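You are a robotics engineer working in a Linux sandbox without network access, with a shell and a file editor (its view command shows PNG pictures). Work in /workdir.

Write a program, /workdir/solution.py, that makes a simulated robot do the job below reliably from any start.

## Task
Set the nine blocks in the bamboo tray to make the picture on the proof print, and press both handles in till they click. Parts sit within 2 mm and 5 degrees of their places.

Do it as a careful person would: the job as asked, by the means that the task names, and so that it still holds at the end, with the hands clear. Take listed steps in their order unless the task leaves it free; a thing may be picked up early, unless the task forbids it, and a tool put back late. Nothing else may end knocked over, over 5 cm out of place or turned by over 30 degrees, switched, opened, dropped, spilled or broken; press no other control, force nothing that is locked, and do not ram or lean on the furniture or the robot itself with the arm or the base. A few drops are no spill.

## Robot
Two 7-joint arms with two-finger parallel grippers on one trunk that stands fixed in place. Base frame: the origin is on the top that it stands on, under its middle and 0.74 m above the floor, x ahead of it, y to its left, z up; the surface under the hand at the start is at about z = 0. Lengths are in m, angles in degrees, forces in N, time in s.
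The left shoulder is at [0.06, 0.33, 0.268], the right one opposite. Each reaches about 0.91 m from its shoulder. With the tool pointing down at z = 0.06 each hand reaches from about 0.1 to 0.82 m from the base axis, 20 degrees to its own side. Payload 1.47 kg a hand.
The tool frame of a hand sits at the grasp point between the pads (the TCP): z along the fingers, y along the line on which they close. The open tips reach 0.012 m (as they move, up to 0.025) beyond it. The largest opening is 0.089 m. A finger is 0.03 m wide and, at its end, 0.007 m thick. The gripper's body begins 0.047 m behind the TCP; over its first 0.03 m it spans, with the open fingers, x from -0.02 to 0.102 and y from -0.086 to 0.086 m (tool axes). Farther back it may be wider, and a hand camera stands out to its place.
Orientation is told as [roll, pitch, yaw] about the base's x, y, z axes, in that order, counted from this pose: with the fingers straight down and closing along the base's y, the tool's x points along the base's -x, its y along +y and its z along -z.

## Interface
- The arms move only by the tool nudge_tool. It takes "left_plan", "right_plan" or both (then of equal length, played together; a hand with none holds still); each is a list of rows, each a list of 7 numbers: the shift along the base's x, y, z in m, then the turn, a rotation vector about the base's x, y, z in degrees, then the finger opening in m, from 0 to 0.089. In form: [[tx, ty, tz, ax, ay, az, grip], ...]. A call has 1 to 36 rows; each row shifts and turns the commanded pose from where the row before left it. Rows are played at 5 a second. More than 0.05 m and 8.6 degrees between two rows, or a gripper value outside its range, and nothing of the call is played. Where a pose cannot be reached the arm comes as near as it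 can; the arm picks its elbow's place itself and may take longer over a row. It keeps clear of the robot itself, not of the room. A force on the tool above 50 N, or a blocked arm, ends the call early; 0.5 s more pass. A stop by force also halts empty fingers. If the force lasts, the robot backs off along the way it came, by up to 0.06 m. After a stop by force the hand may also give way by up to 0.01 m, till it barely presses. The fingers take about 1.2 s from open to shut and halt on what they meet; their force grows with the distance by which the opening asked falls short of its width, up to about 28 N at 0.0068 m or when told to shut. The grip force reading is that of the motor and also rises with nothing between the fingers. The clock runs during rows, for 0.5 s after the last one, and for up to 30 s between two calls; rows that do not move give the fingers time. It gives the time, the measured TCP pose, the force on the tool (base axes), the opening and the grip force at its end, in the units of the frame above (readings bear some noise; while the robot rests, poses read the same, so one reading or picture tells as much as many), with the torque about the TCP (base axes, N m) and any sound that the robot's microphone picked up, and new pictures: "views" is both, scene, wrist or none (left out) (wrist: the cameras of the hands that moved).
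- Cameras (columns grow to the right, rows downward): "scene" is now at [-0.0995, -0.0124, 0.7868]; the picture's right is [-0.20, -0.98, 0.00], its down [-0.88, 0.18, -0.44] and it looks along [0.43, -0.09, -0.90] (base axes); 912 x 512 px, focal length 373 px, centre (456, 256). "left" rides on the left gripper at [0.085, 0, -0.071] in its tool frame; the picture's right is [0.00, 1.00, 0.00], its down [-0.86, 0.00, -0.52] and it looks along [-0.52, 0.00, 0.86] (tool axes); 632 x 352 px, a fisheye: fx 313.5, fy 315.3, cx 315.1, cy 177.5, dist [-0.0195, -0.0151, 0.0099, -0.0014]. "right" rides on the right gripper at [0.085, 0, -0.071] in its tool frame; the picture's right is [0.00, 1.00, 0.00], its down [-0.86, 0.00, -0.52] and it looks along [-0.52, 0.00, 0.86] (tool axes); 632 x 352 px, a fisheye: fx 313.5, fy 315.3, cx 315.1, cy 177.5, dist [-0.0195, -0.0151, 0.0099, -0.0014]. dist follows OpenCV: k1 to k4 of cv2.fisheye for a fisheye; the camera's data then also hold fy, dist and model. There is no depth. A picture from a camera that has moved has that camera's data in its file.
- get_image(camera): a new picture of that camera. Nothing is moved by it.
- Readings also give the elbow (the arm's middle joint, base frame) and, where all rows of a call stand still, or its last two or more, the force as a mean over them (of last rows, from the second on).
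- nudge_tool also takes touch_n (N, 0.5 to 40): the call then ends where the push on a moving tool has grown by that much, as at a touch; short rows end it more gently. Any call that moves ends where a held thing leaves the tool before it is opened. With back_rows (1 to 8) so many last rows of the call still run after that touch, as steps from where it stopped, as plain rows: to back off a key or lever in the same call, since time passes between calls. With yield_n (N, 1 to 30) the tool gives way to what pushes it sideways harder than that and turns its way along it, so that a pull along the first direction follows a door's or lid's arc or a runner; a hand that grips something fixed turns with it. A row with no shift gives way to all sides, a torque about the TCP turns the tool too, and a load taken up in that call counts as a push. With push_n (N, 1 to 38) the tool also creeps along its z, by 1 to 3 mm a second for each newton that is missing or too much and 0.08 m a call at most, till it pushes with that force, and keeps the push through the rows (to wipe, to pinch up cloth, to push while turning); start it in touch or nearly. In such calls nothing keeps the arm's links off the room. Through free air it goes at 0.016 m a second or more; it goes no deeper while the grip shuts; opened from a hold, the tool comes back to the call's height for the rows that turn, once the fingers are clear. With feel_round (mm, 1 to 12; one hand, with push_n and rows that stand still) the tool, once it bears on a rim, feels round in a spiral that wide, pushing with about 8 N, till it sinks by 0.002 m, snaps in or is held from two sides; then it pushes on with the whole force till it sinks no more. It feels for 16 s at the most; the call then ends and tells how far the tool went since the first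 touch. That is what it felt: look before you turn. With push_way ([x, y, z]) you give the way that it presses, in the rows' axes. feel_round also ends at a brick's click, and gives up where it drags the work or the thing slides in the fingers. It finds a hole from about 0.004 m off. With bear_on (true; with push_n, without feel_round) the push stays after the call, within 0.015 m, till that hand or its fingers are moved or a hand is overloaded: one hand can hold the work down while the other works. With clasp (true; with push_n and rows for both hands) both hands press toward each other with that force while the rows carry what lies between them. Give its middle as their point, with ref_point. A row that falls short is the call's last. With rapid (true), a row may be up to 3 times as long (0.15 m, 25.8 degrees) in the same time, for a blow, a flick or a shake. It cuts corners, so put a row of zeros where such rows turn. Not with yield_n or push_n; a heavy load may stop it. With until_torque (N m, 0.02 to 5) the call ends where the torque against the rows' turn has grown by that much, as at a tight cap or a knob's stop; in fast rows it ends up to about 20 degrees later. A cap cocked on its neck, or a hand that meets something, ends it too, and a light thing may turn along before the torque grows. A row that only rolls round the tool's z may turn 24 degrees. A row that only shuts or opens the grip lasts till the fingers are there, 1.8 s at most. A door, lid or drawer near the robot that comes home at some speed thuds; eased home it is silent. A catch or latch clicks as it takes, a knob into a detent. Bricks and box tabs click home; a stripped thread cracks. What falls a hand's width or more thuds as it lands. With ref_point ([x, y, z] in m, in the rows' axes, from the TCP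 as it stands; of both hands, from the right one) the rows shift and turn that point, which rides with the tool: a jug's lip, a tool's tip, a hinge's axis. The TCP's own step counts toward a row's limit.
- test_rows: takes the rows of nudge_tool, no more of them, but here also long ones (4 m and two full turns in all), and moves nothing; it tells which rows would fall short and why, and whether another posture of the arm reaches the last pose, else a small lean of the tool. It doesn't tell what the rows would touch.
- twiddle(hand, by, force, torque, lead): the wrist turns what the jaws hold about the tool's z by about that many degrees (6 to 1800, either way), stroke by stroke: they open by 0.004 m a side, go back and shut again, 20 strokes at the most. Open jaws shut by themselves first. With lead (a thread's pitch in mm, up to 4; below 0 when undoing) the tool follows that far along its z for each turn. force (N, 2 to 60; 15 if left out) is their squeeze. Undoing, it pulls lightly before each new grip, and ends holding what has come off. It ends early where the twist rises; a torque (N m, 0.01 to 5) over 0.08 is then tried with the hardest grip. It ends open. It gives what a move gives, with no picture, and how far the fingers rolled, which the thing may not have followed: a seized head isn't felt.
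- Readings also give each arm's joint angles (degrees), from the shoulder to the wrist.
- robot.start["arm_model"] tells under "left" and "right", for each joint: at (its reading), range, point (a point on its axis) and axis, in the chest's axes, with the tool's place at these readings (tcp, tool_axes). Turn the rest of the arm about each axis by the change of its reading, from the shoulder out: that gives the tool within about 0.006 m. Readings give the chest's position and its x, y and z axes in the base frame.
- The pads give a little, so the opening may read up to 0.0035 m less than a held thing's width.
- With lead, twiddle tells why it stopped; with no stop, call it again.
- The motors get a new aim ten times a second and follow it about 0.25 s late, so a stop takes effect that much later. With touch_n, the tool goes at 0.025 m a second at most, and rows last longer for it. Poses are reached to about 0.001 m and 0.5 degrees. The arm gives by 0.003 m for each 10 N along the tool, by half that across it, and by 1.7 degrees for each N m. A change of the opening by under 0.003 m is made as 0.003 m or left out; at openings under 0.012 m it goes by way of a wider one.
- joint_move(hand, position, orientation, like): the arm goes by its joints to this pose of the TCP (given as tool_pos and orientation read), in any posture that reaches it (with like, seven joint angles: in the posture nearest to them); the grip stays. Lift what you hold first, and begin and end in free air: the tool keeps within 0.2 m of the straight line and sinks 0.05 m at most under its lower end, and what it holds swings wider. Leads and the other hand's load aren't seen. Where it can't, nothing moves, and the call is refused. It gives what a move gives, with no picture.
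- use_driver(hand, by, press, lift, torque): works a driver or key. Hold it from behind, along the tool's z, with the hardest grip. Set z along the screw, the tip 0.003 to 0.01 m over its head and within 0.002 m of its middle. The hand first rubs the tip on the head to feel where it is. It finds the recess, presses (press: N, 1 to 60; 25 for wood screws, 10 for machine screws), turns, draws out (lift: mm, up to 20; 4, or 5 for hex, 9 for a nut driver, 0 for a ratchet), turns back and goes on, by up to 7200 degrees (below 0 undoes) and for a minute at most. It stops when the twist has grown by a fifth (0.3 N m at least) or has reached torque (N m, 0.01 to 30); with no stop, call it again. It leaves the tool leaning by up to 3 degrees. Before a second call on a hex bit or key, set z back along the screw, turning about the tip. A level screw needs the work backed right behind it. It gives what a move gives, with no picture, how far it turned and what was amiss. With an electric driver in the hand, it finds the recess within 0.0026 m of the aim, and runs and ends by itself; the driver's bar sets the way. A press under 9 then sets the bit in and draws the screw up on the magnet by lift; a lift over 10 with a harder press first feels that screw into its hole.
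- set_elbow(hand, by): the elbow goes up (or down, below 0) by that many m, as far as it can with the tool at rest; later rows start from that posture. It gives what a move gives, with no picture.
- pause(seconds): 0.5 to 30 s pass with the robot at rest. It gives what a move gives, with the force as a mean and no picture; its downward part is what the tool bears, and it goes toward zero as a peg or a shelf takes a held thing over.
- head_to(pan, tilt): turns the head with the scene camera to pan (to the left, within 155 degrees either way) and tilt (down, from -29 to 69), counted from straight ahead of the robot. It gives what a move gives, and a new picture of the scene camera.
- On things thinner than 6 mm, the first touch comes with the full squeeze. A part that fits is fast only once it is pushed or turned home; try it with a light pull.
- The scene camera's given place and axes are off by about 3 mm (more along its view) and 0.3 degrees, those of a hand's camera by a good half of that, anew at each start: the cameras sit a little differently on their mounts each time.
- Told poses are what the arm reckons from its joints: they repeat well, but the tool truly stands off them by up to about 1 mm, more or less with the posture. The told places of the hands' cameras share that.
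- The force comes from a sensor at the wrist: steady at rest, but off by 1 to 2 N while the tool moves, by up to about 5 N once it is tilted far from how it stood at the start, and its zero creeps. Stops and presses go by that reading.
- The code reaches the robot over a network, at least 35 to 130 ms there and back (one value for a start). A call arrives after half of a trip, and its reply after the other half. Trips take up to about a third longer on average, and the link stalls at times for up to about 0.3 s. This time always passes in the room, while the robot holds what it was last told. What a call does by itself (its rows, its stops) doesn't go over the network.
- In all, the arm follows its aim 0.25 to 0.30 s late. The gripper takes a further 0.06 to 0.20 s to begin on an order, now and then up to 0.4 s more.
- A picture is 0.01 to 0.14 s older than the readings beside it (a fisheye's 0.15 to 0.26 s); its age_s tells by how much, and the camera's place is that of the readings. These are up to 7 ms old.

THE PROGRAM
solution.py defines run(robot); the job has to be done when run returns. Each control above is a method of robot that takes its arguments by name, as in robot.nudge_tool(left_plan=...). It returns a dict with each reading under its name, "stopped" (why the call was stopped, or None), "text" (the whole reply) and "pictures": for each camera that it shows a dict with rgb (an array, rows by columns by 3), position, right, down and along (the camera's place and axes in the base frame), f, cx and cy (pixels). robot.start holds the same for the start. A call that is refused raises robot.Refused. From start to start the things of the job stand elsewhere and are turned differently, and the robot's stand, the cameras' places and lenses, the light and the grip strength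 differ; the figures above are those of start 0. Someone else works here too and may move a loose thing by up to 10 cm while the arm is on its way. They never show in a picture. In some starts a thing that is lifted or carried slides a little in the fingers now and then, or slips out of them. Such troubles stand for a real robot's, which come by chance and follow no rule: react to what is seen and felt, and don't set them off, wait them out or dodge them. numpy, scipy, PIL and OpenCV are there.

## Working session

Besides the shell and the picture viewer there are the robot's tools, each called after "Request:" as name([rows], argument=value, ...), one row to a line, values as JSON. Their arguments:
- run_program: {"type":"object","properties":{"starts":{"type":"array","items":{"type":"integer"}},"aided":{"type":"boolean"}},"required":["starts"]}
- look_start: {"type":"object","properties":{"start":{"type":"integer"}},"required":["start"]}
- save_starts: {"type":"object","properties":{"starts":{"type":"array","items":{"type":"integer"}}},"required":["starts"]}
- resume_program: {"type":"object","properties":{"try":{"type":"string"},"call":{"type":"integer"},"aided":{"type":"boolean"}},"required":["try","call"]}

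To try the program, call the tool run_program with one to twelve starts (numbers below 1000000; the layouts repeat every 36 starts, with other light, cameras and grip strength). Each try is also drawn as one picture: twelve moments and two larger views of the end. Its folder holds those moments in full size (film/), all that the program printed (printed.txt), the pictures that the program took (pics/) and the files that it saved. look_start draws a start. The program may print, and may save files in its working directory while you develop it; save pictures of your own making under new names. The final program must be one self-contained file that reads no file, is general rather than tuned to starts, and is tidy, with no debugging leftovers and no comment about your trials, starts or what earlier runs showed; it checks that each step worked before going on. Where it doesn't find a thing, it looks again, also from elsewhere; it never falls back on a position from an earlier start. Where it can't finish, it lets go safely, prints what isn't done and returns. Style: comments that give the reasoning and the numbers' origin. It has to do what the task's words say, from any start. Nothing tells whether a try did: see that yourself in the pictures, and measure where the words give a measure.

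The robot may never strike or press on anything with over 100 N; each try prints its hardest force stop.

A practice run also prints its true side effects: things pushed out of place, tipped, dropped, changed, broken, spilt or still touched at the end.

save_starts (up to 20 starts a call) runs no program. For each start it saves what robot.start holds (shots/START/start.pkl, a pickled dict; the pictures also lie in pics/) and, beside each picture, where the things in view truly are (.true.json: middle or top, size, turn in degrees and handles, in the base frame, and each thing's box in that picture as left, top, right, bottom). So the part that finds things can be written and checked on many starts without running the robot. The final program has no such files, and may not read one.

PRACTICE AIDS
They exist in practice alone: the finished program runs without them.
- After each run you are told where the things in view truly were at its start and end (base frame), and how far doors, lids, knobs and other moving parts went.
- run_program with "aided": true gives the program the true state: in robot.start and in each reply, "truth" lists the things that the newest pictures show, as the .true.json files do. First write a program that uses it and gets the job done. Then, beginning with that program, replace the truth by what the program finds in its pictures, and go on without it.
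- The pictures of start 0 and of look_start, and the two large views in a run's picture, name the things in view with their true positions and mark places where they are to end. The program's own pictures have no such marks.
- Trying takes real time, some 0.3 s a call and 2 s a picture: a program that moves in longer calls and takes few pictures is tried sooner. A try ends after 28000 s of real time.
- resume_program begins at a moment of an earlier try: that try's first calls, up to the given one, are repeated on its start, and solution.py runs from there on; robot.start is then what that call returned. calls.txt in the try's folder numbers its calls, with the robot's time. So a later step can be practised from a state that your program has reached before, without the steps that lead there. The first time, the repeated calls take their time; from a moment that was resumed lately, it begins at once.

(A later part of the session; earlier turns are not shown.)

```bash
cd /workdir && cat src/p3_motion.py
```

```text
# ------------------------------------------------------------------------------------------
# Moving the arms
# ------------------------------------------------------------------------------------------
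OPEN = .089
CEILING_OF_PARTS = .068      # a handle that is seated in the tray, the tallest part, ends at 0.064
CRUISE = .085                # the lowest point of hand and load at the ends of a long move
ARM_GAP, FINGER_GAP = .010, .0015      # kept round the ball outlines, and at the tips in a grasp
JOINT_WEIGHTS = np.array([1, 1, .7, .7, .4, .4, .3])     # about how far each joint moves things


def ways(a, b, loaded):
    """The cost of going from each of the postures a to each of b. To bend the wrist the other
    way tips the hand by some 45 degrees, from where a load that slips falls badly."""
    a, b = np.atleast_2d(a, b)
    return cdist(a * JOINT_WEIGHTS, b * JOINT_WEIGHTS) + (350 if loaded else 40) * (a[:, 5:6] * b[:, 5] < 0)


class Trouble(Exception):
    """A step didn't work out; the caller looks again and tries anew."""


class Slip(Exception):
    """The load has left the fingers, so whatever was being done with it is over."""


class Arm(Kinematics):
    def __init__(self, side, start):
        super().__init__(side, start)
        self.side, self.outward = side, np.sign(self.shoulder[1])
        self.opening, self.load = OPEN, None         # the opening asked, and the part held
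        self.read(start)
        self.aim = self.tool
        self.waypoints = self.spread_postures()

    def read(self, reply):
        angles = Rotation.from_euler('xyz', reply[self.side + '_orientation'], degrees=True)
        self.tool = pose(reply[self.side + '_tool_pos'], angles.as_matrix() @ DOWN)
        self.q = np.array(reply[self.side + '_joint angles'])
        self.width = reply[self.side + '_grip_width']
        self.force = np.array(reply[self.side + '_ft_force'])
        if self.load:
            self.load.pose = self.tool @ self.load.in_hand

    def unload(self):
        part, self.load = self.load, None
        part.in_hand, part.blur = None, np.inf
        return part

    def spread_postures(self, count=500):
        """Postures with the hand pointing about down over the work area, to route through."""
        rng, found = np.random.default_rng(0), []
        while len(found) < count:
            place = rng.uniform((.1, -.2, .12), (.5, .55, rng.choice((.16, .42)))) * (1, self.outward, 1)
            q = self.solve(varied(flat(*place, rng.uniform(0, 360)) @ pose(R=DOWN),
                                  np.r_[0, 0, 0, rng.normal(0, .15, 3)]), 12)
            q = q[self.slack(q) > 10]
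            found += list(rng.permutation(q)[:2])
        return np.array(found)

    def hand_balls(self, width=None):
        """Gripper and load in the tool's frame; with a width, the bare gripper at that opening."""
        balls = [BODY_BALLS, finger_balls(self.width if width is None else width)]
        if self.load and width is None:
            balls.append(moved_balls(self.load.in_hand, self.load.outline))
        return np.vstack(balls)

    def solids(self, q=None, width=None):
        """The whole arm as an obstacle."""
        links, tool = self.arm_balls(self.q if q is None else q)
        tool = self.tool if q is None else tool[0]
        hand = self.hand_balls(width)
        return Solids(moved_boxes(tool, finger_boxes(self.width if width is None else width)),
                      np.vstack([links[0], moved_balls(tool, hand[hand[:, 3] > 0])]))

    def own_gap(self, links, hand):
        """Distance of the wrist and the hand from this arm's own column and upper arm."""
        outer = np.concatenate([links[:, -len(LINK_BALLS[-1]):], hand[:, hand[0, :, 3] > 0]], 1)
        upper = links[:, :len(LINK_BALLS[0]) + len(LINK_BALLS[1])]
        between = np.linalg.norm(outer[:, :, None, :3] - upper[:, None, :, :3], axis=-1)
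        return np.minimum((between - outer[:, :, None, 3] - upper[:, None, :, 3]).min((1, 2)),
                          Solids(balls=self.column_balls()).gap(np.concatenate([outer, hand], 1)))

    def links_gap(self, links, hand, solids):
        """How far the links keep from the solids, from the arm itself and over all the parts."""
        return np.min([solids.gap(links), self.own_gap(links, hand),
                       (links[..., 2] - links[..., 3]).min(1) - CEILING_OF_PARTS], 0)

    def strain(self, q):
        """A cost for postures that joint_move tends to refuse or to alter: the elbow folded up,
        or stuck out sideways."""
        elbow = self.links(q)[2][:, :3, 3] - self.shoulder
        return 6 * np.maximum(q[:, 3] - 150, 0) + 1500 * np.maximum(self.outward * elbow[:, 1] - .18, 0)

    def postures(self, T, solids, hand):
        """The postures that reach T with the links clear, and how awkward each one is."""
        q = self.solve(T, 4)
        q = q[self.slack(q) > 5]
        if not len(q):
            return q, np.zeros(0)
        gap = self.links_gap(self.arm_balls(q)[0], np.broadcast_to(moved_balls(T, hand), (len(q), *hand.shape)), solids)
        # The controller shifts the elbow a little during rows: so room to spare counts, and
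        # so does distance from the joint limits, a stretched elbow and a straight wrist.
        room = np.min([self.slack(q), q[:, 3] - 20, np.abs(q[:, 5]) - 10], 0)
        cost = 3 * np.maximum(25 - room, 0) + 2000 * np.maximum(.05 - gap, 0) + self.strain(q)
        return q[gap > ARM_GAP], cost[gap > ARM_GAP]

    def approach(self, poses, solids, hand):
        """Like postures, for the first pose, if the arm can go on from it to the others."""
        q, cost = self.postures(poses[-1], solids, hand)
        for T in poses[-2::-1]:
            if not len(q):
                break
            before, own = self.postures(T, solids, hand)
            jump = cdist(before, q, 'chebyshev')
            onward = np.where(jump < 25, cost, np.inf).min(1, initial=np.inf)
            q, cost = before[onward < np.inf], np.maximum(own, onward)[onward < np.inf]
        return q, cost

    def effort(self, q, cost):
        """The cost of the best of some postures, with the way there."""
        return np.min(cost + ways(self.q, q, self.load), initial=np.inf)

    def route(self, goals, cost, solids):
        """Postures from here to the best goal, joined by clear straight lines in joint space.
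        Lines are checked only once they lie on the shortest route."""
        hand = self.hand_balls()

        def spare(q):
            links, tool = self.arm_balls(q)
            balls = moved_balls(tool, hand)
            lowest = (balls[..., 2] - balls[..., 3]).min(1)
            gap = np.minimum(self.links_gap(links, balls, solids), solids.gap(balls))
            return np.minimum(gap - ARM_GAP, lowest - CEILING_OF_PARTS), lowest

        best = np.argsort(cost + ways(self.q, goals, self.load)[0])
        best = best[np.unique(np.round(goals[best] / 25), axis=0, return_index=True)[1]]
        nodes = np.vstack([self.q, goals[best], self.waypoints])
        room, lowest = spare(nodes)
        ends = np.arange(1, 1 + len(best))
        # Each stop costs a little, and with a load a high one costs more: what slips falls less far.
        toll = 10 + self.strain(nodes) / 2 + (600 * np.maximum(lowest - .12, 0) if self.load else 0)
        length = ways(nodes, nodes, self.load) + toll[:, None]
        length[:, 1 + len(best):][:, room[1 + len(best):] < 0] = np.inf
        clear = set()
        for _ in range(150):
            far, before = dijkstra(length, indices=0, return_predecessors=True)
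            path = [ends[np.argmin(far[ends] + cost[best])]]
            if far[path[0]] == np.inf:
                break
            while path[0]:
                path.insert(0, before[path[0]])
            for a, b in zip(path, path[1:]):
                if (a, b) not in clear:
                    steps = int(np.abs((nodes[b] - nodes[a]) * JOINT_WEIGHTS).sum() / 2.5) + 2
                    room_on_line, height = spare(np.linspace(nodes[a], nodes[b], steps))
                    too_high = self.load and height.max() > max(lowest[a], lowest[b]) + .06
                    # An end that is already tight may be left, or reached, by a line no tighter.
                    if too_high or room_on_line.min() < min(0, room[a], room[b]) - .001:
                        length[a, b] = np.inf
                        break
                    clear.add((a, b))
            else:
                return nodes[path]
        raise Trouble(f'no clear way for the {self.side} arm')


class Mover:
    """The robot's calls, with the readings kept."""

    def __init__(self, robot):
        self.robot = robot
        self.arms = self.left, self.right = Arm('left', robot.start), Arm('right', robot.start)
        self.clicks, self.time = 0, 0.

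    def other(self, arm):
        return self.right if arm is self.left else self.left

    def call(self, control, **arguments):
        try:
            reply = getattr(self.robot, control)(**arguments)
        except self.robot.Refused as refusal:
            raise Trouble(f'{control} was refused: {refusal}')
        for arm in self.arms:
            arm.read(reply)
            # Rows count from the commanded pose; after a stop that is no longer where they led.
            off, turned = apart(arm.aim, arm.tool)
            if reply['stopped'] or off > .003 or turned > 2:
                arm.aim = arm.tool
        self.time = reply['time']
        self.clicks += len(re.findall('heard:.*(snap|click)', reply['text']))
        for arm in self.arms:
            if arm.load and (arm.width < arm.load.width - .005 or 'held thing left' in str(reply['stopped'])):
                part = arm.unload()
                part.missing = True
                raise Slip(f'the {part.name} slipped out of the fingers')
        return reply

    def swing(self, arm, route):
        """Follow a route. joint_move picks its own way, so it is given short pieces, and none
        that tips a load by the 30 degrees that it refuses. A refused piece is played as rows."""
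        for a, b in zip(route, route[1:]):
            pointing = arm.links(np.linspace(a, b, 21))[-1][:, :3, 2]
            tipping = 20 * np.degrees(np.linalg.norm(np.diff(pointing, axis=0), axis=1).max()) if arm.load else 0
            stops = np.linspace(a, b, int(max(np.abs((b - a) * JOINT_WEIGHTS).max() / 35, tipping / 26)) + 2)
            for since, q in zip(stops, stops[1:]):
                path = arm.links(np.linspace(since, q, 31)[1:])[-1]
                angles = Rotation.from_matrix(path[-1, :3, :3] @ DOWN).as_euler('xyz', degrees=True)
                try:
                    reply = self.call('joint_move', hand=arm.side, position=path[-1, :3, 3].tolist(),
                                      orientation=angles.tolist(), like=q.tolist())
                except Trouble:
                    reply = self.play(arm, path)
                if reply['stopped'] or apart(arm.tool, path[-1])[0] > .005:
                    raise Trouble(f'the {arm.side} arm stopped on its way: {reply["stopped"]}')
                arm.aim = path[-1]
                if np.abs(arm.q - q).max() > 30:
                    raise Trouble(f'the {arm.side} arm came out in another posture')

    def play(self, arm, poses, **options):
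        """One row to each of the poses. Rows are played to 0.1 mm, so they are rounded here,
        and each makes up for the rounding of the one before."""
        rows = []
        for T in poses:
            d = difference(arm.aim, T)
            shift, spin = np.round(d[:3], 4), np.round(np.degrees(d[3:]), 1)
            arm.aim = varied(arm.aim, np.r_[shift, np.radians(spin)])
            rows.append([*shift.tolist(), *spin.tolist(), arm.opening])
        return self.call('nudge_tool', **{arm.side + '_plan': rows}, **options)

    def line(self, arm, T, step=.02, opening=None, **options):
        """Move the tool straight to T, in rows of about that step."""
        arm.opening = arm.opening if opening is None else opening
        way, turned = apart(arm.aim, T)
        shares = np.linspace(0, 1, min(int(max(way / step, turned / 6)), 35) + 2)[1:]
        return self.play(arm, [varied(arm.aim, s * difference(arm.aim, T)) for s in shares], **options)

    def grip(self, arm, opening):
        return self.line(arm, arm.aim, opening=opening)

    def steer(self, arm, T, step=.02, **options):
        """Like line, but make up for how far the tool stands off its aim, some 0.5 mm. That
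        stays the same for as long as the joints keep turning the same way."""
        return self.line(arm, varied(T, difference(arm.tool, arm.aim)), step, **options)
```

```bash
cd /workdir && cat src/p5_task.py
```

```text
# ------------------------------------------------------------------------------------------
# The job
# ------------------------------------------------------------------------------------------
# at is the tool in the part's frame as the fingers close, held once the part has turned to fit them.
Grasp = collections.namedtuple('Grasp', 'cost at opening held')
Plan = collections.namedtuple('Plan', 'cost arm grasp')
USUAL_EFFORT = 150           # about what any move to a grasp costs
PASSING, DETOUR = 200, 1000  # the costs of a handover, and of laying a part down in between
TRIES = 8                    # for each part
TIME_LIMIT = 5400            # s; the job takes about 900
NO_POSTURES = np.zeros((0, 7)), np.zeros(0)
LEANS = (0, 12, -12, 24, -24)
# For a handover the two hands, each 30 mm wide, share the bar with 4 mm between them. The one
# that takes a lying handle has a finger between the posts, which are 66 mm apart.
GIVING, TAKING = .015, .019
WHOLE_BAR = .0075            # how far the tips go past the bar's middle in a grasp from its top


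def pinch(frame, along, depth, lean, width):
    """The tool for a grasp from the frame's +z side, closing along its y. The tips go past the
    origin by depth, along counts toward the hand's camera, and a leaning tip is raised by as
    much as its corner dips."""
    return (frame @ pose((-along, 0, .0105 * np.sin(np.radians(abs(lean))) - depth))
            @ turn(Y, lean) @ pose(tip_reach(width) * Z, DOWN))


def bar_pinch(roll, yaw, along, depth, lean=0):
    """Across a handle's bar: from its top (roll 0), from a side or from the pegs' end."""
    return pinch(pose(BAR_AT) @ turn(Y, roll) @ turn(Z, yaw), along, depth, lean, Handle.width)


def block_pinch(frame, along=0, lean=0):
    """The tips are 5 mm over its foot, so that they stay 1 mm over the tray when it is seated."""
    return pinch(frame, along, .001, lean, Block.width)


def block_grasps():
    """Upright, wide open and in the middle where there is room."""
    for yaw, lean, along, opening in itertools.product(range(0, 360, 90), LEANS, (0, .008, -.008), (.060, .053)):
        at = block_pinch(turn(Z, yaw), along, lean)
        yield Grasp(8 * abs(lean) + 5000 * abs(along) + 40 * (opening < .058), at, opening, at)


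def handle_grasps():
    """A standing handle is taken round its whole bar. At one that lies the tips stay some 2.5 mm
    over the ground, or higher where the hand has to come in rolled about the bar."""
    standing = [(0, along, lean, WHOLE_BAR, 0) for along in (TAKING, 0) for lean in LEANS]
    lying = [(roll, along, lean, depth, askew) for roll in (90, -90, 180)
             for along, lean in [(GIVING, 0), (-GIVING, 0)] + [(0, lean) for lean in LEANS]
             for depth, askew in [(.0043, 0), *itertools.product((.0043, .0015), (13, -13))]]
    for (roll, along, lean, depth, askew), yaw, opening in itertools.product(standing + lying, (90, -90), (.030, .021)):
        cost = 8 * (abs(lean) + abs(askew)) + 5000 * (TAKING - abs(along)) + 40 * (opening < .025) + 100 * (depth < .004)
        yield Grasp(cost, bar_pinch(roll + askew, yaw, along, depth, lean), opening, bar_pinch(roll, yaw, along, depth, lean))


BLOCK_GRASPS, HANDLE_GRASPS = (sorted(grasps, key=lambda grasp: grasp.cost) for grasps in (block_grasps(), handle_grasps()))


def taking_grasp(part, in_hand):
    """Where the other hand can take a part from its top that is held from elsewhere, or None."""
    held = inv(in_hand)
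    if isinstance(part, Back) and held[2, 2] < 0:
        return block_pinch(squared(held[:3, :3]) @ turn(Z, 90))
    if isinstance(part, Handle) and held[2, 2] > -.5 and abs(held[1, 2]) < .2 and abs(held[1, 3]) > GIVING / 2:
        return bar_pinch(0, 90 * np.sign(held[1, 3]), GIVING + TAKING - abs(held[1, 3]), WHOLE_BAR)
    return None


class Job(Scene):
    # -- planning -------------------------------------------------------------------------
    def over(self, T, hand, back):
        """The pose from which the hand comes down on T, against the way back."""
        balls = moved_balls(T, hand)
        return shifted(T, back * max(CRUISE - (balls[:, 2] - balls[:, 3]).min(), 0) / back[2])

    def clearance(self, T, hand, back, solids):
        """The least gap round the hand on its last 7 cm to T; at the very end it may touch down."""
        poses = np.array([shifted(T, back * way) for way in (.0015, .005, .01, .02, .035, .05, .07)])
        return solids.gap(moved_balls(poses, hand)).min()

    def access(self, arm, T, hand, back, *touched, gap=FINGER_GAP, alone=True):
        """The postures from which the arm can come down on T, and what each would cost. If it
        works alone, the other arm will be parked by then."""
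        if tilt(-T[:3, 2]) < 55:
            room = self.room(arm, alone)
            near = self.clearance(T, hand, back, TABLE + self.parts(*touched))
            wide = self.clearance(T, hand, back, Solids(room.boxes[1:], np.vstack([room.balls, arm.column_balls()])))
            if near > gap and wide > .006:
                above = self.over(T, hand, back)
                q, cost = arm.approach([above, T], room, hand)
                return q, (cost + 1e5 * max(.004 - near, 0) + 1e4 * max(.025 - wide, 0)
                           + self.shun(arm, T) + self.shun(arm, above))
        return NO_POSTURES

    def grasp_access(self, arm, part, grasp, gap=FINGER_GAP):
        T, hand = part.pose @ grasp.at, arm.hand_balls(grasp.opening)
        # The tips reach 2.5 mm farther as they close, and must not brush over another part then.
        if self.parts(part, self.tray, self.board).gap(moved_balls(T @ pose(.0025 * Z), hand[hand[:, 2] > hand[:, 2].max() - .003])) < gap:
            return NO_POSTURES
        return self.access(arm, T, hand, -T[:3, 2], part, gap=gap)

    def seat_access(self, arm, part, in_hand, seat):
        hand = np.vstack([arm.hand_balls(part.release), moved_balls(in_hand, part.outline)])
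        return self.access(arm, self.tray.pose @ seat @ inv(in_hand), hand, Z, part, self.tray, self.board)

    def onward_costs(self, arm, part, in_hand, q):
        """What it will cost to seat the part once it is held like that, from each of the postures."""
        taken, costs = taking_grasp(part, in_hand), [np.full(len(q), DETOUR)]
        for seat in part.seats:
            if taken is None:
                ends, cost = self.seat_access(arm, part, in_hand, seat)
                costs.append((np.maximum(ways(q, ends, True) - USUAL_EFFORT, 0) + cost).min(1, initial=np.inf))
            else:
                cost = self.seat_access(self.other(arm), part, inv(taken), seat)[1]
                costs.append(np.full(len(q), PASSING + cost.min(initial=np.inf)))
        return np.min(costs, 0)

    def plan(self, part):
        """The best arm and grasp. One that can't seat the part comes last: it only serves to
        lay the part down where there is more room."""
        best = Plan(np.inf, None, None)
        for grasp in HANDLE_GRASPS if part in self.handles else BLOCK_GRASPS:
            for arm in self.arms:
                least = grasp.cost + self.using(arm, part.pose[:3, 3]) + (0 if part.seats else DETOUR)
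                if least + USUAL_EFFORT < best.cost:
                    q, cost = self.grasp_access(arm, part, grasp)
                    cost = least + np.maximum(cost + ways(arm.q, q, False)[0], USUAL_EFFORT)
                    if cost.min(initial=np.inf) < best.cost:
                        cost += self.onward_costs(arm, part, inv(grasp.held), q) if part.seats else 0
                        best = min(best, Plan(cost.min(), arm, grasp), key=lambda plan: plan.cost)
        return best

    # -- touching a part ------------------------------------------------------------------
    def finger_plan(self, part, arms, alone=True):
        """The best way to set the shut fingers on the middle of its top: cost, arm and tool pose."""
        top = apply(part.pose, part.heart) + (BLOCK[2] if part not in self.handles else BAR[0]) * Z
        along = unit(part.pose[:3, 1] * (1, 1, 0))
        frame, options = pose(top, np.c_[np.cross(along, Z), along, Z]), []
        for arm, yaw, lean in itertools.product(arms, range(0, 360, 90), (0, 25, -25)):
            T = pinch(frame @ turn(Z, yaw), 0, 0, lean, 0)
            cost = arm.effort(*self.access(arm, T, arm.hand_balls(0), Z, part, alone=alone))
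            options.append((cost + self.using(arm, top) + 20 * abs(lean), arm, T))
        return min(options, key=lambda option: option[0])

    def finger_on(self, part, arms, alone=True):
        """Set the shut fingers on it, lightly. Returns the arm, and how much too early it touched."""
        cost, arm, T = self.finger_plan(part, arms, alone)
        if cost == np.inf:
            raise Trouble(f'no finger can get at the {part.name}')
        if alone:
            self.park(self.other(arm))
        self.go(arm, self.over(T, arm.hand_balls(0), Z), T)
        self.grip(arm, 0)
        for height, step, force in ((.009, .015, 6), (-.006, .001, 3)):
            if self.line(arm, shifted(T, height * Z), step, touch_n=force)['stopped']:
                return arm, arm.tool[2, 3] - T[2, 3]
        self.setbacks.append((arm, T))
        raise Trouble(f'the finger did not meet the {part.name}')

    def drag_free(self, part):
        """Where no grasp fits, a finger tip draws the part to the nearest place where one does."""
        start, others, options = part.pose, self.parts(part) + MAST, []
        outline = moved_balls(start, part.outline) + (0, 0, .005, 0)     # it may scrape over low edges
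        for far, angle in lattice((.003, .02, .045), range(0, 360, 45)):
            way = apply(turn(Z, angle), far * X)
            if min(others.gap(outline + np.r_[share * way, 0]) for share in (.5, 1)) > min(others.gap(outline), 0) - .001:
                part.pose = shifted(start, way)
                options.append((self.plan(part).cost + 2000 * far, way))
        part.pose = start
        cost, way = min(options, key=lambda option: option[0], default=(np.inf, None))
        if cost == np.inf:
            raise Trouble(f'there is no room to take the {part.name}')
        arm, _ = self.finger_on(part, self.arms)
        self.line(arm, shifted(arm.aim, way - .0005 * Z), .003, touch_n=12)
        part.pose = shifted(start, way)
        self.rise(arm)

    # -- taking a part --------------------------------------------------------------------
    def reach_for(self, part):
        """Go over the part, and down once two pictures on the way show it where it was planned."""
        for tries in range(5):
            if not self.find(part):
                raise Trouble(f'the {part.name} is nowhere to be seen')
            _, arm, grasp = self.plan(part)
            if arm is None:
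                if tries % 2:        # after a second look
                    self.drag_free(part)
                part.missing, part.blur = True, np.inf
                continue
            T = part.pose @ grasp.at
            try:
                self.park(self.other(arm))
                self.go(arm, self.over(T, arm.hand_balls(grasp.opening), -T[:3, 2]), T,
                        onward=functools.partial(self.onward_costs, arm, part, inv(grasp.held)))
            except Trouble:
                continue
            self.grip(arm, grasp.opening)
            if self.sees_at(arm, part, grasp):
                self.line(arm, part.pose @ grasp.at @ pose(-.03 * Z), .012)
                if self.sees_at(arm, part, grasp):
                    return arm, grasp
            self.rise(arm)
        raise Trouble(f'the hands could not get at the {part.name}')

    def sees_at(self, arm, part, grasp):
        planned = part.pose @ grasp.at
        if self.snap(arm) is not part.seen_in:
            self.setbacks.append((arm, planned))
            part.missing = True
            return False
        off, turned = apart(part.pose @ grasp.at, planned)
        return off < .02 and turned < 15 and len(self.grasp_access(arm, part, grasp, 0)[0]) > 0

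    def close_on(self, arm, part, grasp):
        T = part.pose @ grasp.at
        self.line(arm, T @ pose(-.022 * Z))
        self.steer(arm, T, .003, touch_n=4)
        if apart(arm.tool, T)[0] > .003:
            self.setbacks.append((arm, T))
            raise Trouble(f'a finger landed on something beside the {part.name}')
        self.squeeze(arm, part)

    def squeeze(self, arm, part):
        """12 mm under its width gives the full grip, and shows at once when it is gone."""
        self.grip(arm, part.width - .012)
        if abs(arm.width - part.width) > .003:
            self.grip(arm, part.release)
            self.setbacks.append((arm, arm.tool))
            raise Trouble(f'the fingers missed the {part.name}')

    def pick(self, part):
        arm, grasp = self.reach_for(part)
        self.close_on(arm, part, grasp)
        arm.load, part.in_hand = part, inv(grasp.held)
        self.line(arm, arm.aim @ pose(-.015 * Z), .005)
        self.rise(arm)
        return arm

    def fit_load(self, arm, *views):
        part = arm.load
        T, support = part.fit_held(part.pose, views, self.screens(part), arm.tool)
        if support < .4:
            raise Trouble(f'the {part.name} is not seen in the fingers')
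        part.pose, part.in_hand = T, inv(arm.tool) @ T

    def meeting(self, giver, taken):
        """The giver's pose for a handover: the hands point toward each other, each from its own
        side, and as steeply down as their two grasps allow."""
        held, best = inv(giver.load.in_hand), (np.inf, None)
        across = unit(held[:3, 2] - taken[:3, 2])
        side = unit(np.cross(across, held[:3, 1]))
        frame = pose(R=[side, across, np.cross(side, across)])
        hands = [(arm, at, arm.hand_balls(), self.room(arm, True)) for arm, at in ((giver, held), (self.other(giver), taken))]
        for x, y, yaw, roll in lattice((.26, .32, .38), (-.1, 0, .1), (-25, 0, 25), range(0, 360, 45)):
            H = flat(x, y, 0, yaw + 90 + 90 * giver.outward) @ turn(Y, roll) @ frame
            H = shifted(H, (CRUISE + .005 - min(self.lowest(arm, H @ at) for arm, at, _, _ in hands)) * Z)
            cost = 3000 * H[2, 3] + 20 * max(tilt(-(H @ at)[:3, 2]) for _, at, _, _ in hands)
            for arm, at, hand, room in hands:
                if cost + USUAL_EFFORT < best[0]:
                    T = H @ at
                    cost += arm.effort(*arm.approach([T @ pose(-.07 * Z), T], room, hand)) + self.shun(arm, T)
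                    cost += 1e4 * max(.04 - self.clearance(T, hand, -T[:3, 2], room), 0)
                else:
                    cost = np.inf
            best = min(best, (cost, H @ held), key=lambda option: option[0])
        if best[1] is None:
            raise Trouble('there is no room for a handover')
        return best[1]

    def hand_over(self, giver):
        """A lying handle is taken from its side, a face-down block from its back, and with that
        grasp it can't be set down the right way up. So the other hand takes it by its top."""
        taker, part = self.other(giver), giver.load
        taken, opening = taking_grasp(part, part.in_hand), part.width + .016
        T = self.meeting(giver, taken)
        self.go(giver, T, T @ pose(-.07 * Z))
        self.go(taker, part.pose @ taken @ pose(-.07 * Z), part.pose @ taken)
        self.grip(taker, opening)
        self.fit_load(giver, self.snap(taker))
        taken = taking_grasp(part, part.in_hand)
        if taken is None:
            raise Trouble(f'the {part.name} has shifted in the fingers')
        self.close_on(taker, part, Grasp(0, taken, opening, taken))
        giver.unload()
        taker.load, part.in_hand = part, inv(taken)
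        self.grip(giver, opening)
        self.park(giver)
        return taker

    # -- setting it down ------------------------------------------------------------------
    def touch_down(self, arm, T, below):
        """Come down on T, in steps that take out the tool's offset, and on till it touches."""
        for height in (.007, .0045, .002):
            self.steer(arm, shifted(T, height * Z), .004, touch_n=6)
        self.steer(arm, shifted(T, -below * Z), .001, touch_n=3)

    def free_place(self, arm):
        """The tool's pose with the load 5 mm over a free part of the board, lying the way up
        that it is nearest to."""
        part, options = arm.load, []
        upright = squared(DOWN @ part.in_hand[:3, :3])
        outline, others = moved_balls(upright, part.outline), self.parts(part, self.board)
        hand = np.vstack([arm.hand_balls(part.release), moved_balls(part.in_hand, part.outline)])
        for x, y, yaw in lattice(np.arange(-.57, -.05, .06), (-.05, 0, .05), range(0, 360, 60)):
            place = self.board.pose @ flat(x, y, BOARD_TOP - HOLDER_TOP - outline[:, 2].min() + .005, yaw)
            if others.gap(moved_balls(place, outline)) > .025:       # room for the fingers that take it up again
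                T = place @ upright @ inv(part.in_hand)
                options.append((arm.effort(*self.access(arm, T, hand, Z, part)) + 1000 * abs(place[1, 3]), T))
        cost, T = min(options, key=lambda option: option[0], default=(np.inf, None))
        if cost == np.inf:
            raise Trouble(f'there is no room to lay the {part.name} down')
        return T

    def set_aside(self, arm):
        """Lay the load down in a free place, or else where the hand is."""
        for _ in range(3):
            with contextlib.suppress(Trouble):
                self.park(self.other(arm))
                T = self.free_place(arm)
                self.go(arm, self.over(T, arm.hand_balls(), Z), T)
                break
        self.line(arm, shifted(arm.aim, -self.lowest(arm) * Z), .003, touch_n=3)
        self.grip(arm, arm.unload().release)

    def view_of_tray(self, arm):
        view = self.snap(arm)
        if view is not self.tray.seen_in:
            raise Trouble('the tray is not where it was')
        return view

    def sight_block(self, arm, height):
        """One picture of both block and tray, so that the camera's own errors drop out. The
        block's height over the tray tells how far along the line of sight it is."""
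        block, view = arm.load, self.view_of_tray(arm)
        self.fit_load(arm, view)
        seen = apply(inv(self.tray.pose) @ block.pose, block.outline[:, :3])[:, 2].min()
        block.pose = pose(view.at_height(block.pose[:3, 3], block.pose[2, 3] + height - seen), block.pose[:3, :3])
        block.in_hand = inv(arm.tool) @ block.pose

    def bring_viewer(self, arm):
        """The hand's own camera looks along the bar; the other hand's is to look across it."""
        handle = arm.load
        points = apply(handle.pose, lattice([0], (-.052, -.04, .04, .052), (-.02, 0, .02)))
        for distance, angles in ((.20, (0, 20, -20)), (.24, (0, 25, -25, 50, -50))):
            ways = [(handle.pose @ turn(Z, side + angle) @ turn(Y, lean))[:3, 2]
                    for side in (0, 180) for angle in angles for lean in (42, 52)]
            if self.aim_camera(points, distance, ways):
                break

    def both_views(self, arm):
        """Each picture is tied to the tray that it shows, so that the two arms' errors drop out."""
        side = self.snap(self.other(arm))
        tray, usable = self.tray.pose, side is self.tray.seen_in and not self.parked(self.other(arm))
        own = self.view_of_tray(arm)
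        return [side.changed(pose=self.tray.pose @ inv(tray) @ side.pose), own] if usable else [own]

    def sight_handle(self, arm):
        views = self.both_views(arm)
        self.fit_load(arm, views[0])
        self.fit_load(arm, *views)

    def drops_in(self, arm, seat):
        """The pegs have 0.25 mm of play, but chamfered ends. Between fingers that are 2.5 mm
        loose on each side the handle can't topple, and finds the holes by its own weight."""
        in_hand, held, handle = arm.load.in_hand, arm.load.pose, arm.unload()
        self.grip(arm, handle.width + .005)
        views, others = self.both_views(arm), self.screens(handle)
        dropped = self.tray.pose @ pose((PEG_LENGTH - LOOSE_DEPTH) * Z) @ seat
        if handle.support_at(dropped, views, others) > .8 * handle.support_at(held, views, others):
            handle.pose = dropped
            return True
        self.squeeze(arm, handle)
        arm.load, handle.in_hand, handle.missing = handle, in_hand, False
        return False

    def seat(self, arm):
        part = arm.load
        costs = [arm.effort(*self.seat_access(arm, part, part.in_hand, seat)) for seat in part.seats]
        if min(costs) == np.inf:
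            raise Trouble(f'the {part.name} cannot be seated from this grasp')
        seat = part.seats[np.argmin(costs)]
        T = self.tray.pose @ seat @ inv(part.in_hand)
        self.go(arm, self.over(T, arm.hand_balls(), Z), T)
        view = self.view_of_tray(arm)
        if isinstance(part, Block):
            self.fit_load(arm, view)
        # It is first set on the rim, on purpose: that tells the tool's height when it is not in.
        on_rim = pose(part.depth * Z) @ seat
        T = self.tray.pose @ on_rim @ inv(part.in_hand) @ pose(.0025 * Y)
        self.line(arm, shifted(T, .012 * Z), .01, touch_n=6)
        self.touch_down(arm, T, .007)
        rim = arm.tool[2, 3]
        if isinstance(part, Handle):
            self.bring_viewer(arm)
        # Should two tries at the sighted place fail, the next ones feel round it.
        for beside in .0007 * np.array([0 * X, 0 * X, X, -X, Y, -Y]):
            if isinstance(part, Block):
                self.sight_block(arm, arm.tool[2, 3] - rim)
            else:
                self.sight_handle(arm)
            self.report(arm, part, difference(part.pose, self.tray.pose @ on_rim), 0)
            T = self.tray.pose @ on_rim @ inv(part.in_hand) @ pose(beside)
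            self.line(arm, shifted(arm.aim, (rim + .005 - arm.tool[2, 3]) * Z))
            self.touch_down(arm, T, part.depth + .003)
            sunk = arm.tool[2, 3] < rim - .6 * part.depth or isinstance(part, Handle) and self.drops_in(arm, seat)
            if sunk:
                break
            if arm.tool[2, 3] > rim + .6 * part.depth:       # it has slid down between the fingers
                rim = arm.tool[2, 3]
        if arm.load:
            arm.unload()
        self.grip(arm, part.release)
        self.line(arm, shifted(arm.aim, .03 * Z), .006)
        if not sunk:
            raise Trouble(f'the {part.name} does not go in')
        return seat

    def report(self, *a):
        pass

    def hold_tray(self, arm, seat):
        """Where a handle juts out over the board's edge, pressing it would tip the tray. A finger
        that just touches a block at the far end prevents that."""
        if abs((inv(self.board.pose) @ self.tray.pose @ seat)[1, 3]) > BOARD[1]:
            far = [self.tiles[row, 0 if seat[0, 3] > 0 else 2] for row in range(3)]
            with contextlib.suppress(Trouble):
                self.finger_on(min(far, key=lambda block: self.finger_plan(block, [arm], False)[0]), [arm], False)

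    def press_home(self, arm, handle, seat):
        """Press on the bar's middle with the shut fingers, harder each time, till it clicks. A
        light touch first tells by its height that the pegs are in their holes."""
        top = self.tray.pose @ seat @ pose(BAR_AT + BAR[2] * Z)
        T = min((pinch(top @ turn(Z, yaw), 0, 0, 0, 0) for yaw in (90, -90)), key=lambda T: apart(T, arm.tool)[1])
        self.line(arm, shifted(T, .02 * Z), opening=0)
        self.grip(arm, 0)
        self.line(arm, shifted(T, -.005 * Z), .002, touch_n=3)
        if abs(arm.tool[2, 3] - T[2, 3]) < .004:
            self.hold_tray(self.other(arm), seat)
            clicks = self.clicks
            for force in (20, 30, 40):
                # The arm gives by 3 mm for each 10 N.
                self.line(arm, shifted(T, -(.006 + .0003 * force) * Z), .001, touch_n=force)
                if self.clicks > clicks:
                    return self.line(arm, shifted(T, .005 * Z), .002)
        raise Trouble(f'the {handle.name} does not click')

    def place(self, part):
        arm = self.pick(part)
        if taking_grasp(part, part.in_hand) is not None:
            arm = self.hand_over(arm)
        seat = self.seat(arm)
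        if isinstance(part, Handle):
            self.press_home(arm, part, seat)
        self.note_seat(part, seat)
        if isinstance(part, Block):
            self.confirm([part], self.snap(arm))
        self.rise(arm)

    def confirm(self, blocks, view=None):
        """A block is to be done again if none of four views shows it in its pocket, the right
        way round; glare can spoil any one of them."""
        for _ in range(4):
            if blocks and self.find(self.tray):
                view = view or self.look_at(np.vstack([apply(block.pose, block.outline[::9, :3]) for block in blocks]), .27)
                if view and view is self.tray.seen_in:
                    blocks = [block for block in blocks if not block.shows_at(block.pose, view, self.screens(block))]
                view = None
        for block in blocks:
            self.note_seat(block, None)

    def turn_over(self):
        """Which block it is, and how it is turned, shows once it lies face up."""
        try:
            self.set_aside(self.hand_over(self.pick(self.back)))
            self.back.missing = True
        finally:
            for block in self.blocks:
                if block.missing and self.back.pose is not None:
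                    block.pose = self.back.pose

    def note_seat(self, part, seat):
        part.seat, part.missing = seat, seat is None
        part.pose = part.pose if seat is None else self.tray.pose @ seat
        self.tray.fill([thing for thing in self.things if thing.seat is not None])

    # -- the whole job --------------------------------------------------------------------
    def free_hands(self):
        for arm in sorted(self.arms, key=lambda arm: arm.load is not None):
            with contextlib.suppress(Slip):
                if arm.load:
                    self.set_aside(arm)
            if arm.width > arm.opening + .003:
                self.grip(arm, min(arm.width + .006, OPEN))
            self.rise(arm)

    def next_part(self, todo, failures):
        """From right to left, so that the arms change over once; awkward parts wait for more room."""
        if not self.back.missing and failures[self.back] < TRIES:
            return self.back
        ready = sorted((part for part in todo if not part.missing), key=lambda part: (failures[part], part.pose[1, 3]))
        cost = functools.cache(lambda part: self.plan(part).cost)
        return next((part for part in ready if cost(part) < 550), None) or min(
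            ready, key=lambda part: min(cost(part), 3 * DETOUR) + DETOUR * failures[part], default=todo[0])

    def set_all(self, parts):
        failures, sought = collections.Counter(), set()
        while todo := [part for part in parts if part.seat is None and failures[part] < TRIES]:
            if self.time > TIME_LIMIT:
                return
            # What is missing may lie in the way of the rest, so it is looked for first.
            sought |= {part for part in todo if part not in sought and not self.find(part)}
            if not (self.find(self.tray) or self.find(self.tray)):
                raise Trouble('the tray is nowhere to be seen')
            part = self.next_part(todo, failures)
            try:
                if part is self.back:
                    sought.clear()
                    failures[part] += 1
                    self.turn_over()
                else:
                    failures[part] += 4 if part.missing else 1
                    self.place(part)
            except (Trouble, Slip):
                self.free_hands()

    def inspect(self):
        """Look at the blocks, then feel for any that stands proud: on a rim its top is at least
        2.5 mm higher, where the finger tips touch it."""
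        self.confirm([block for block in self.blocks if block.seat is not None])
        if self.left_over(self.blocks):
            return
        # One hand feels them all, as the two arms' errors differ.
        arm = min(self.arms, key=lambda arm: sum(min(self.finger_plan(block, [arm])[0], DETOUR) for block in self.blocks))
        proud = {}
        for block in self.blocks:
            with contextlib.suppress(Trouble):
                proud[block] = self.finger_on(block, [arm])[1]
        self.rise(arm)
        self.report(None, None, None, proud)
        for block in proud:
            if proud[block] > np.median(list(proud.values())) + .0017:
                self.note_seat(block, None)

    def left_over(self, parts):
        return [part.name for part in parts if part.seat is None]

    def do(self):
        self.read_print()
        self.survey()
        if not self.find(self.board):
            raise Trouble('the board is nowhere to be seen')
        for _ in range(3):
            self.set_all(self.blocks)
            self.inspect()
            if not self.left_over(self.blocks):
                self.set_all(self.handles)
                self.inspect()
                if not self.left_over(self.blocks + self.handles):
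                    return
        raise Trouble('not in place: ' + ', '.join(self.left_over(self.blocks + self.handles)))


def run(robot):
    job = Job(robot)
    try:
        job.do()
        print('Done: the nine blocks make the picture, and both handles have clicked home.')
    except Trouble as trouble:
        print(f'Not done: {trouble}.')
    with contextlib.suppress(Trouble):
        job.free_hands()
        for arm in job.arms:
            job.park(arm)
```

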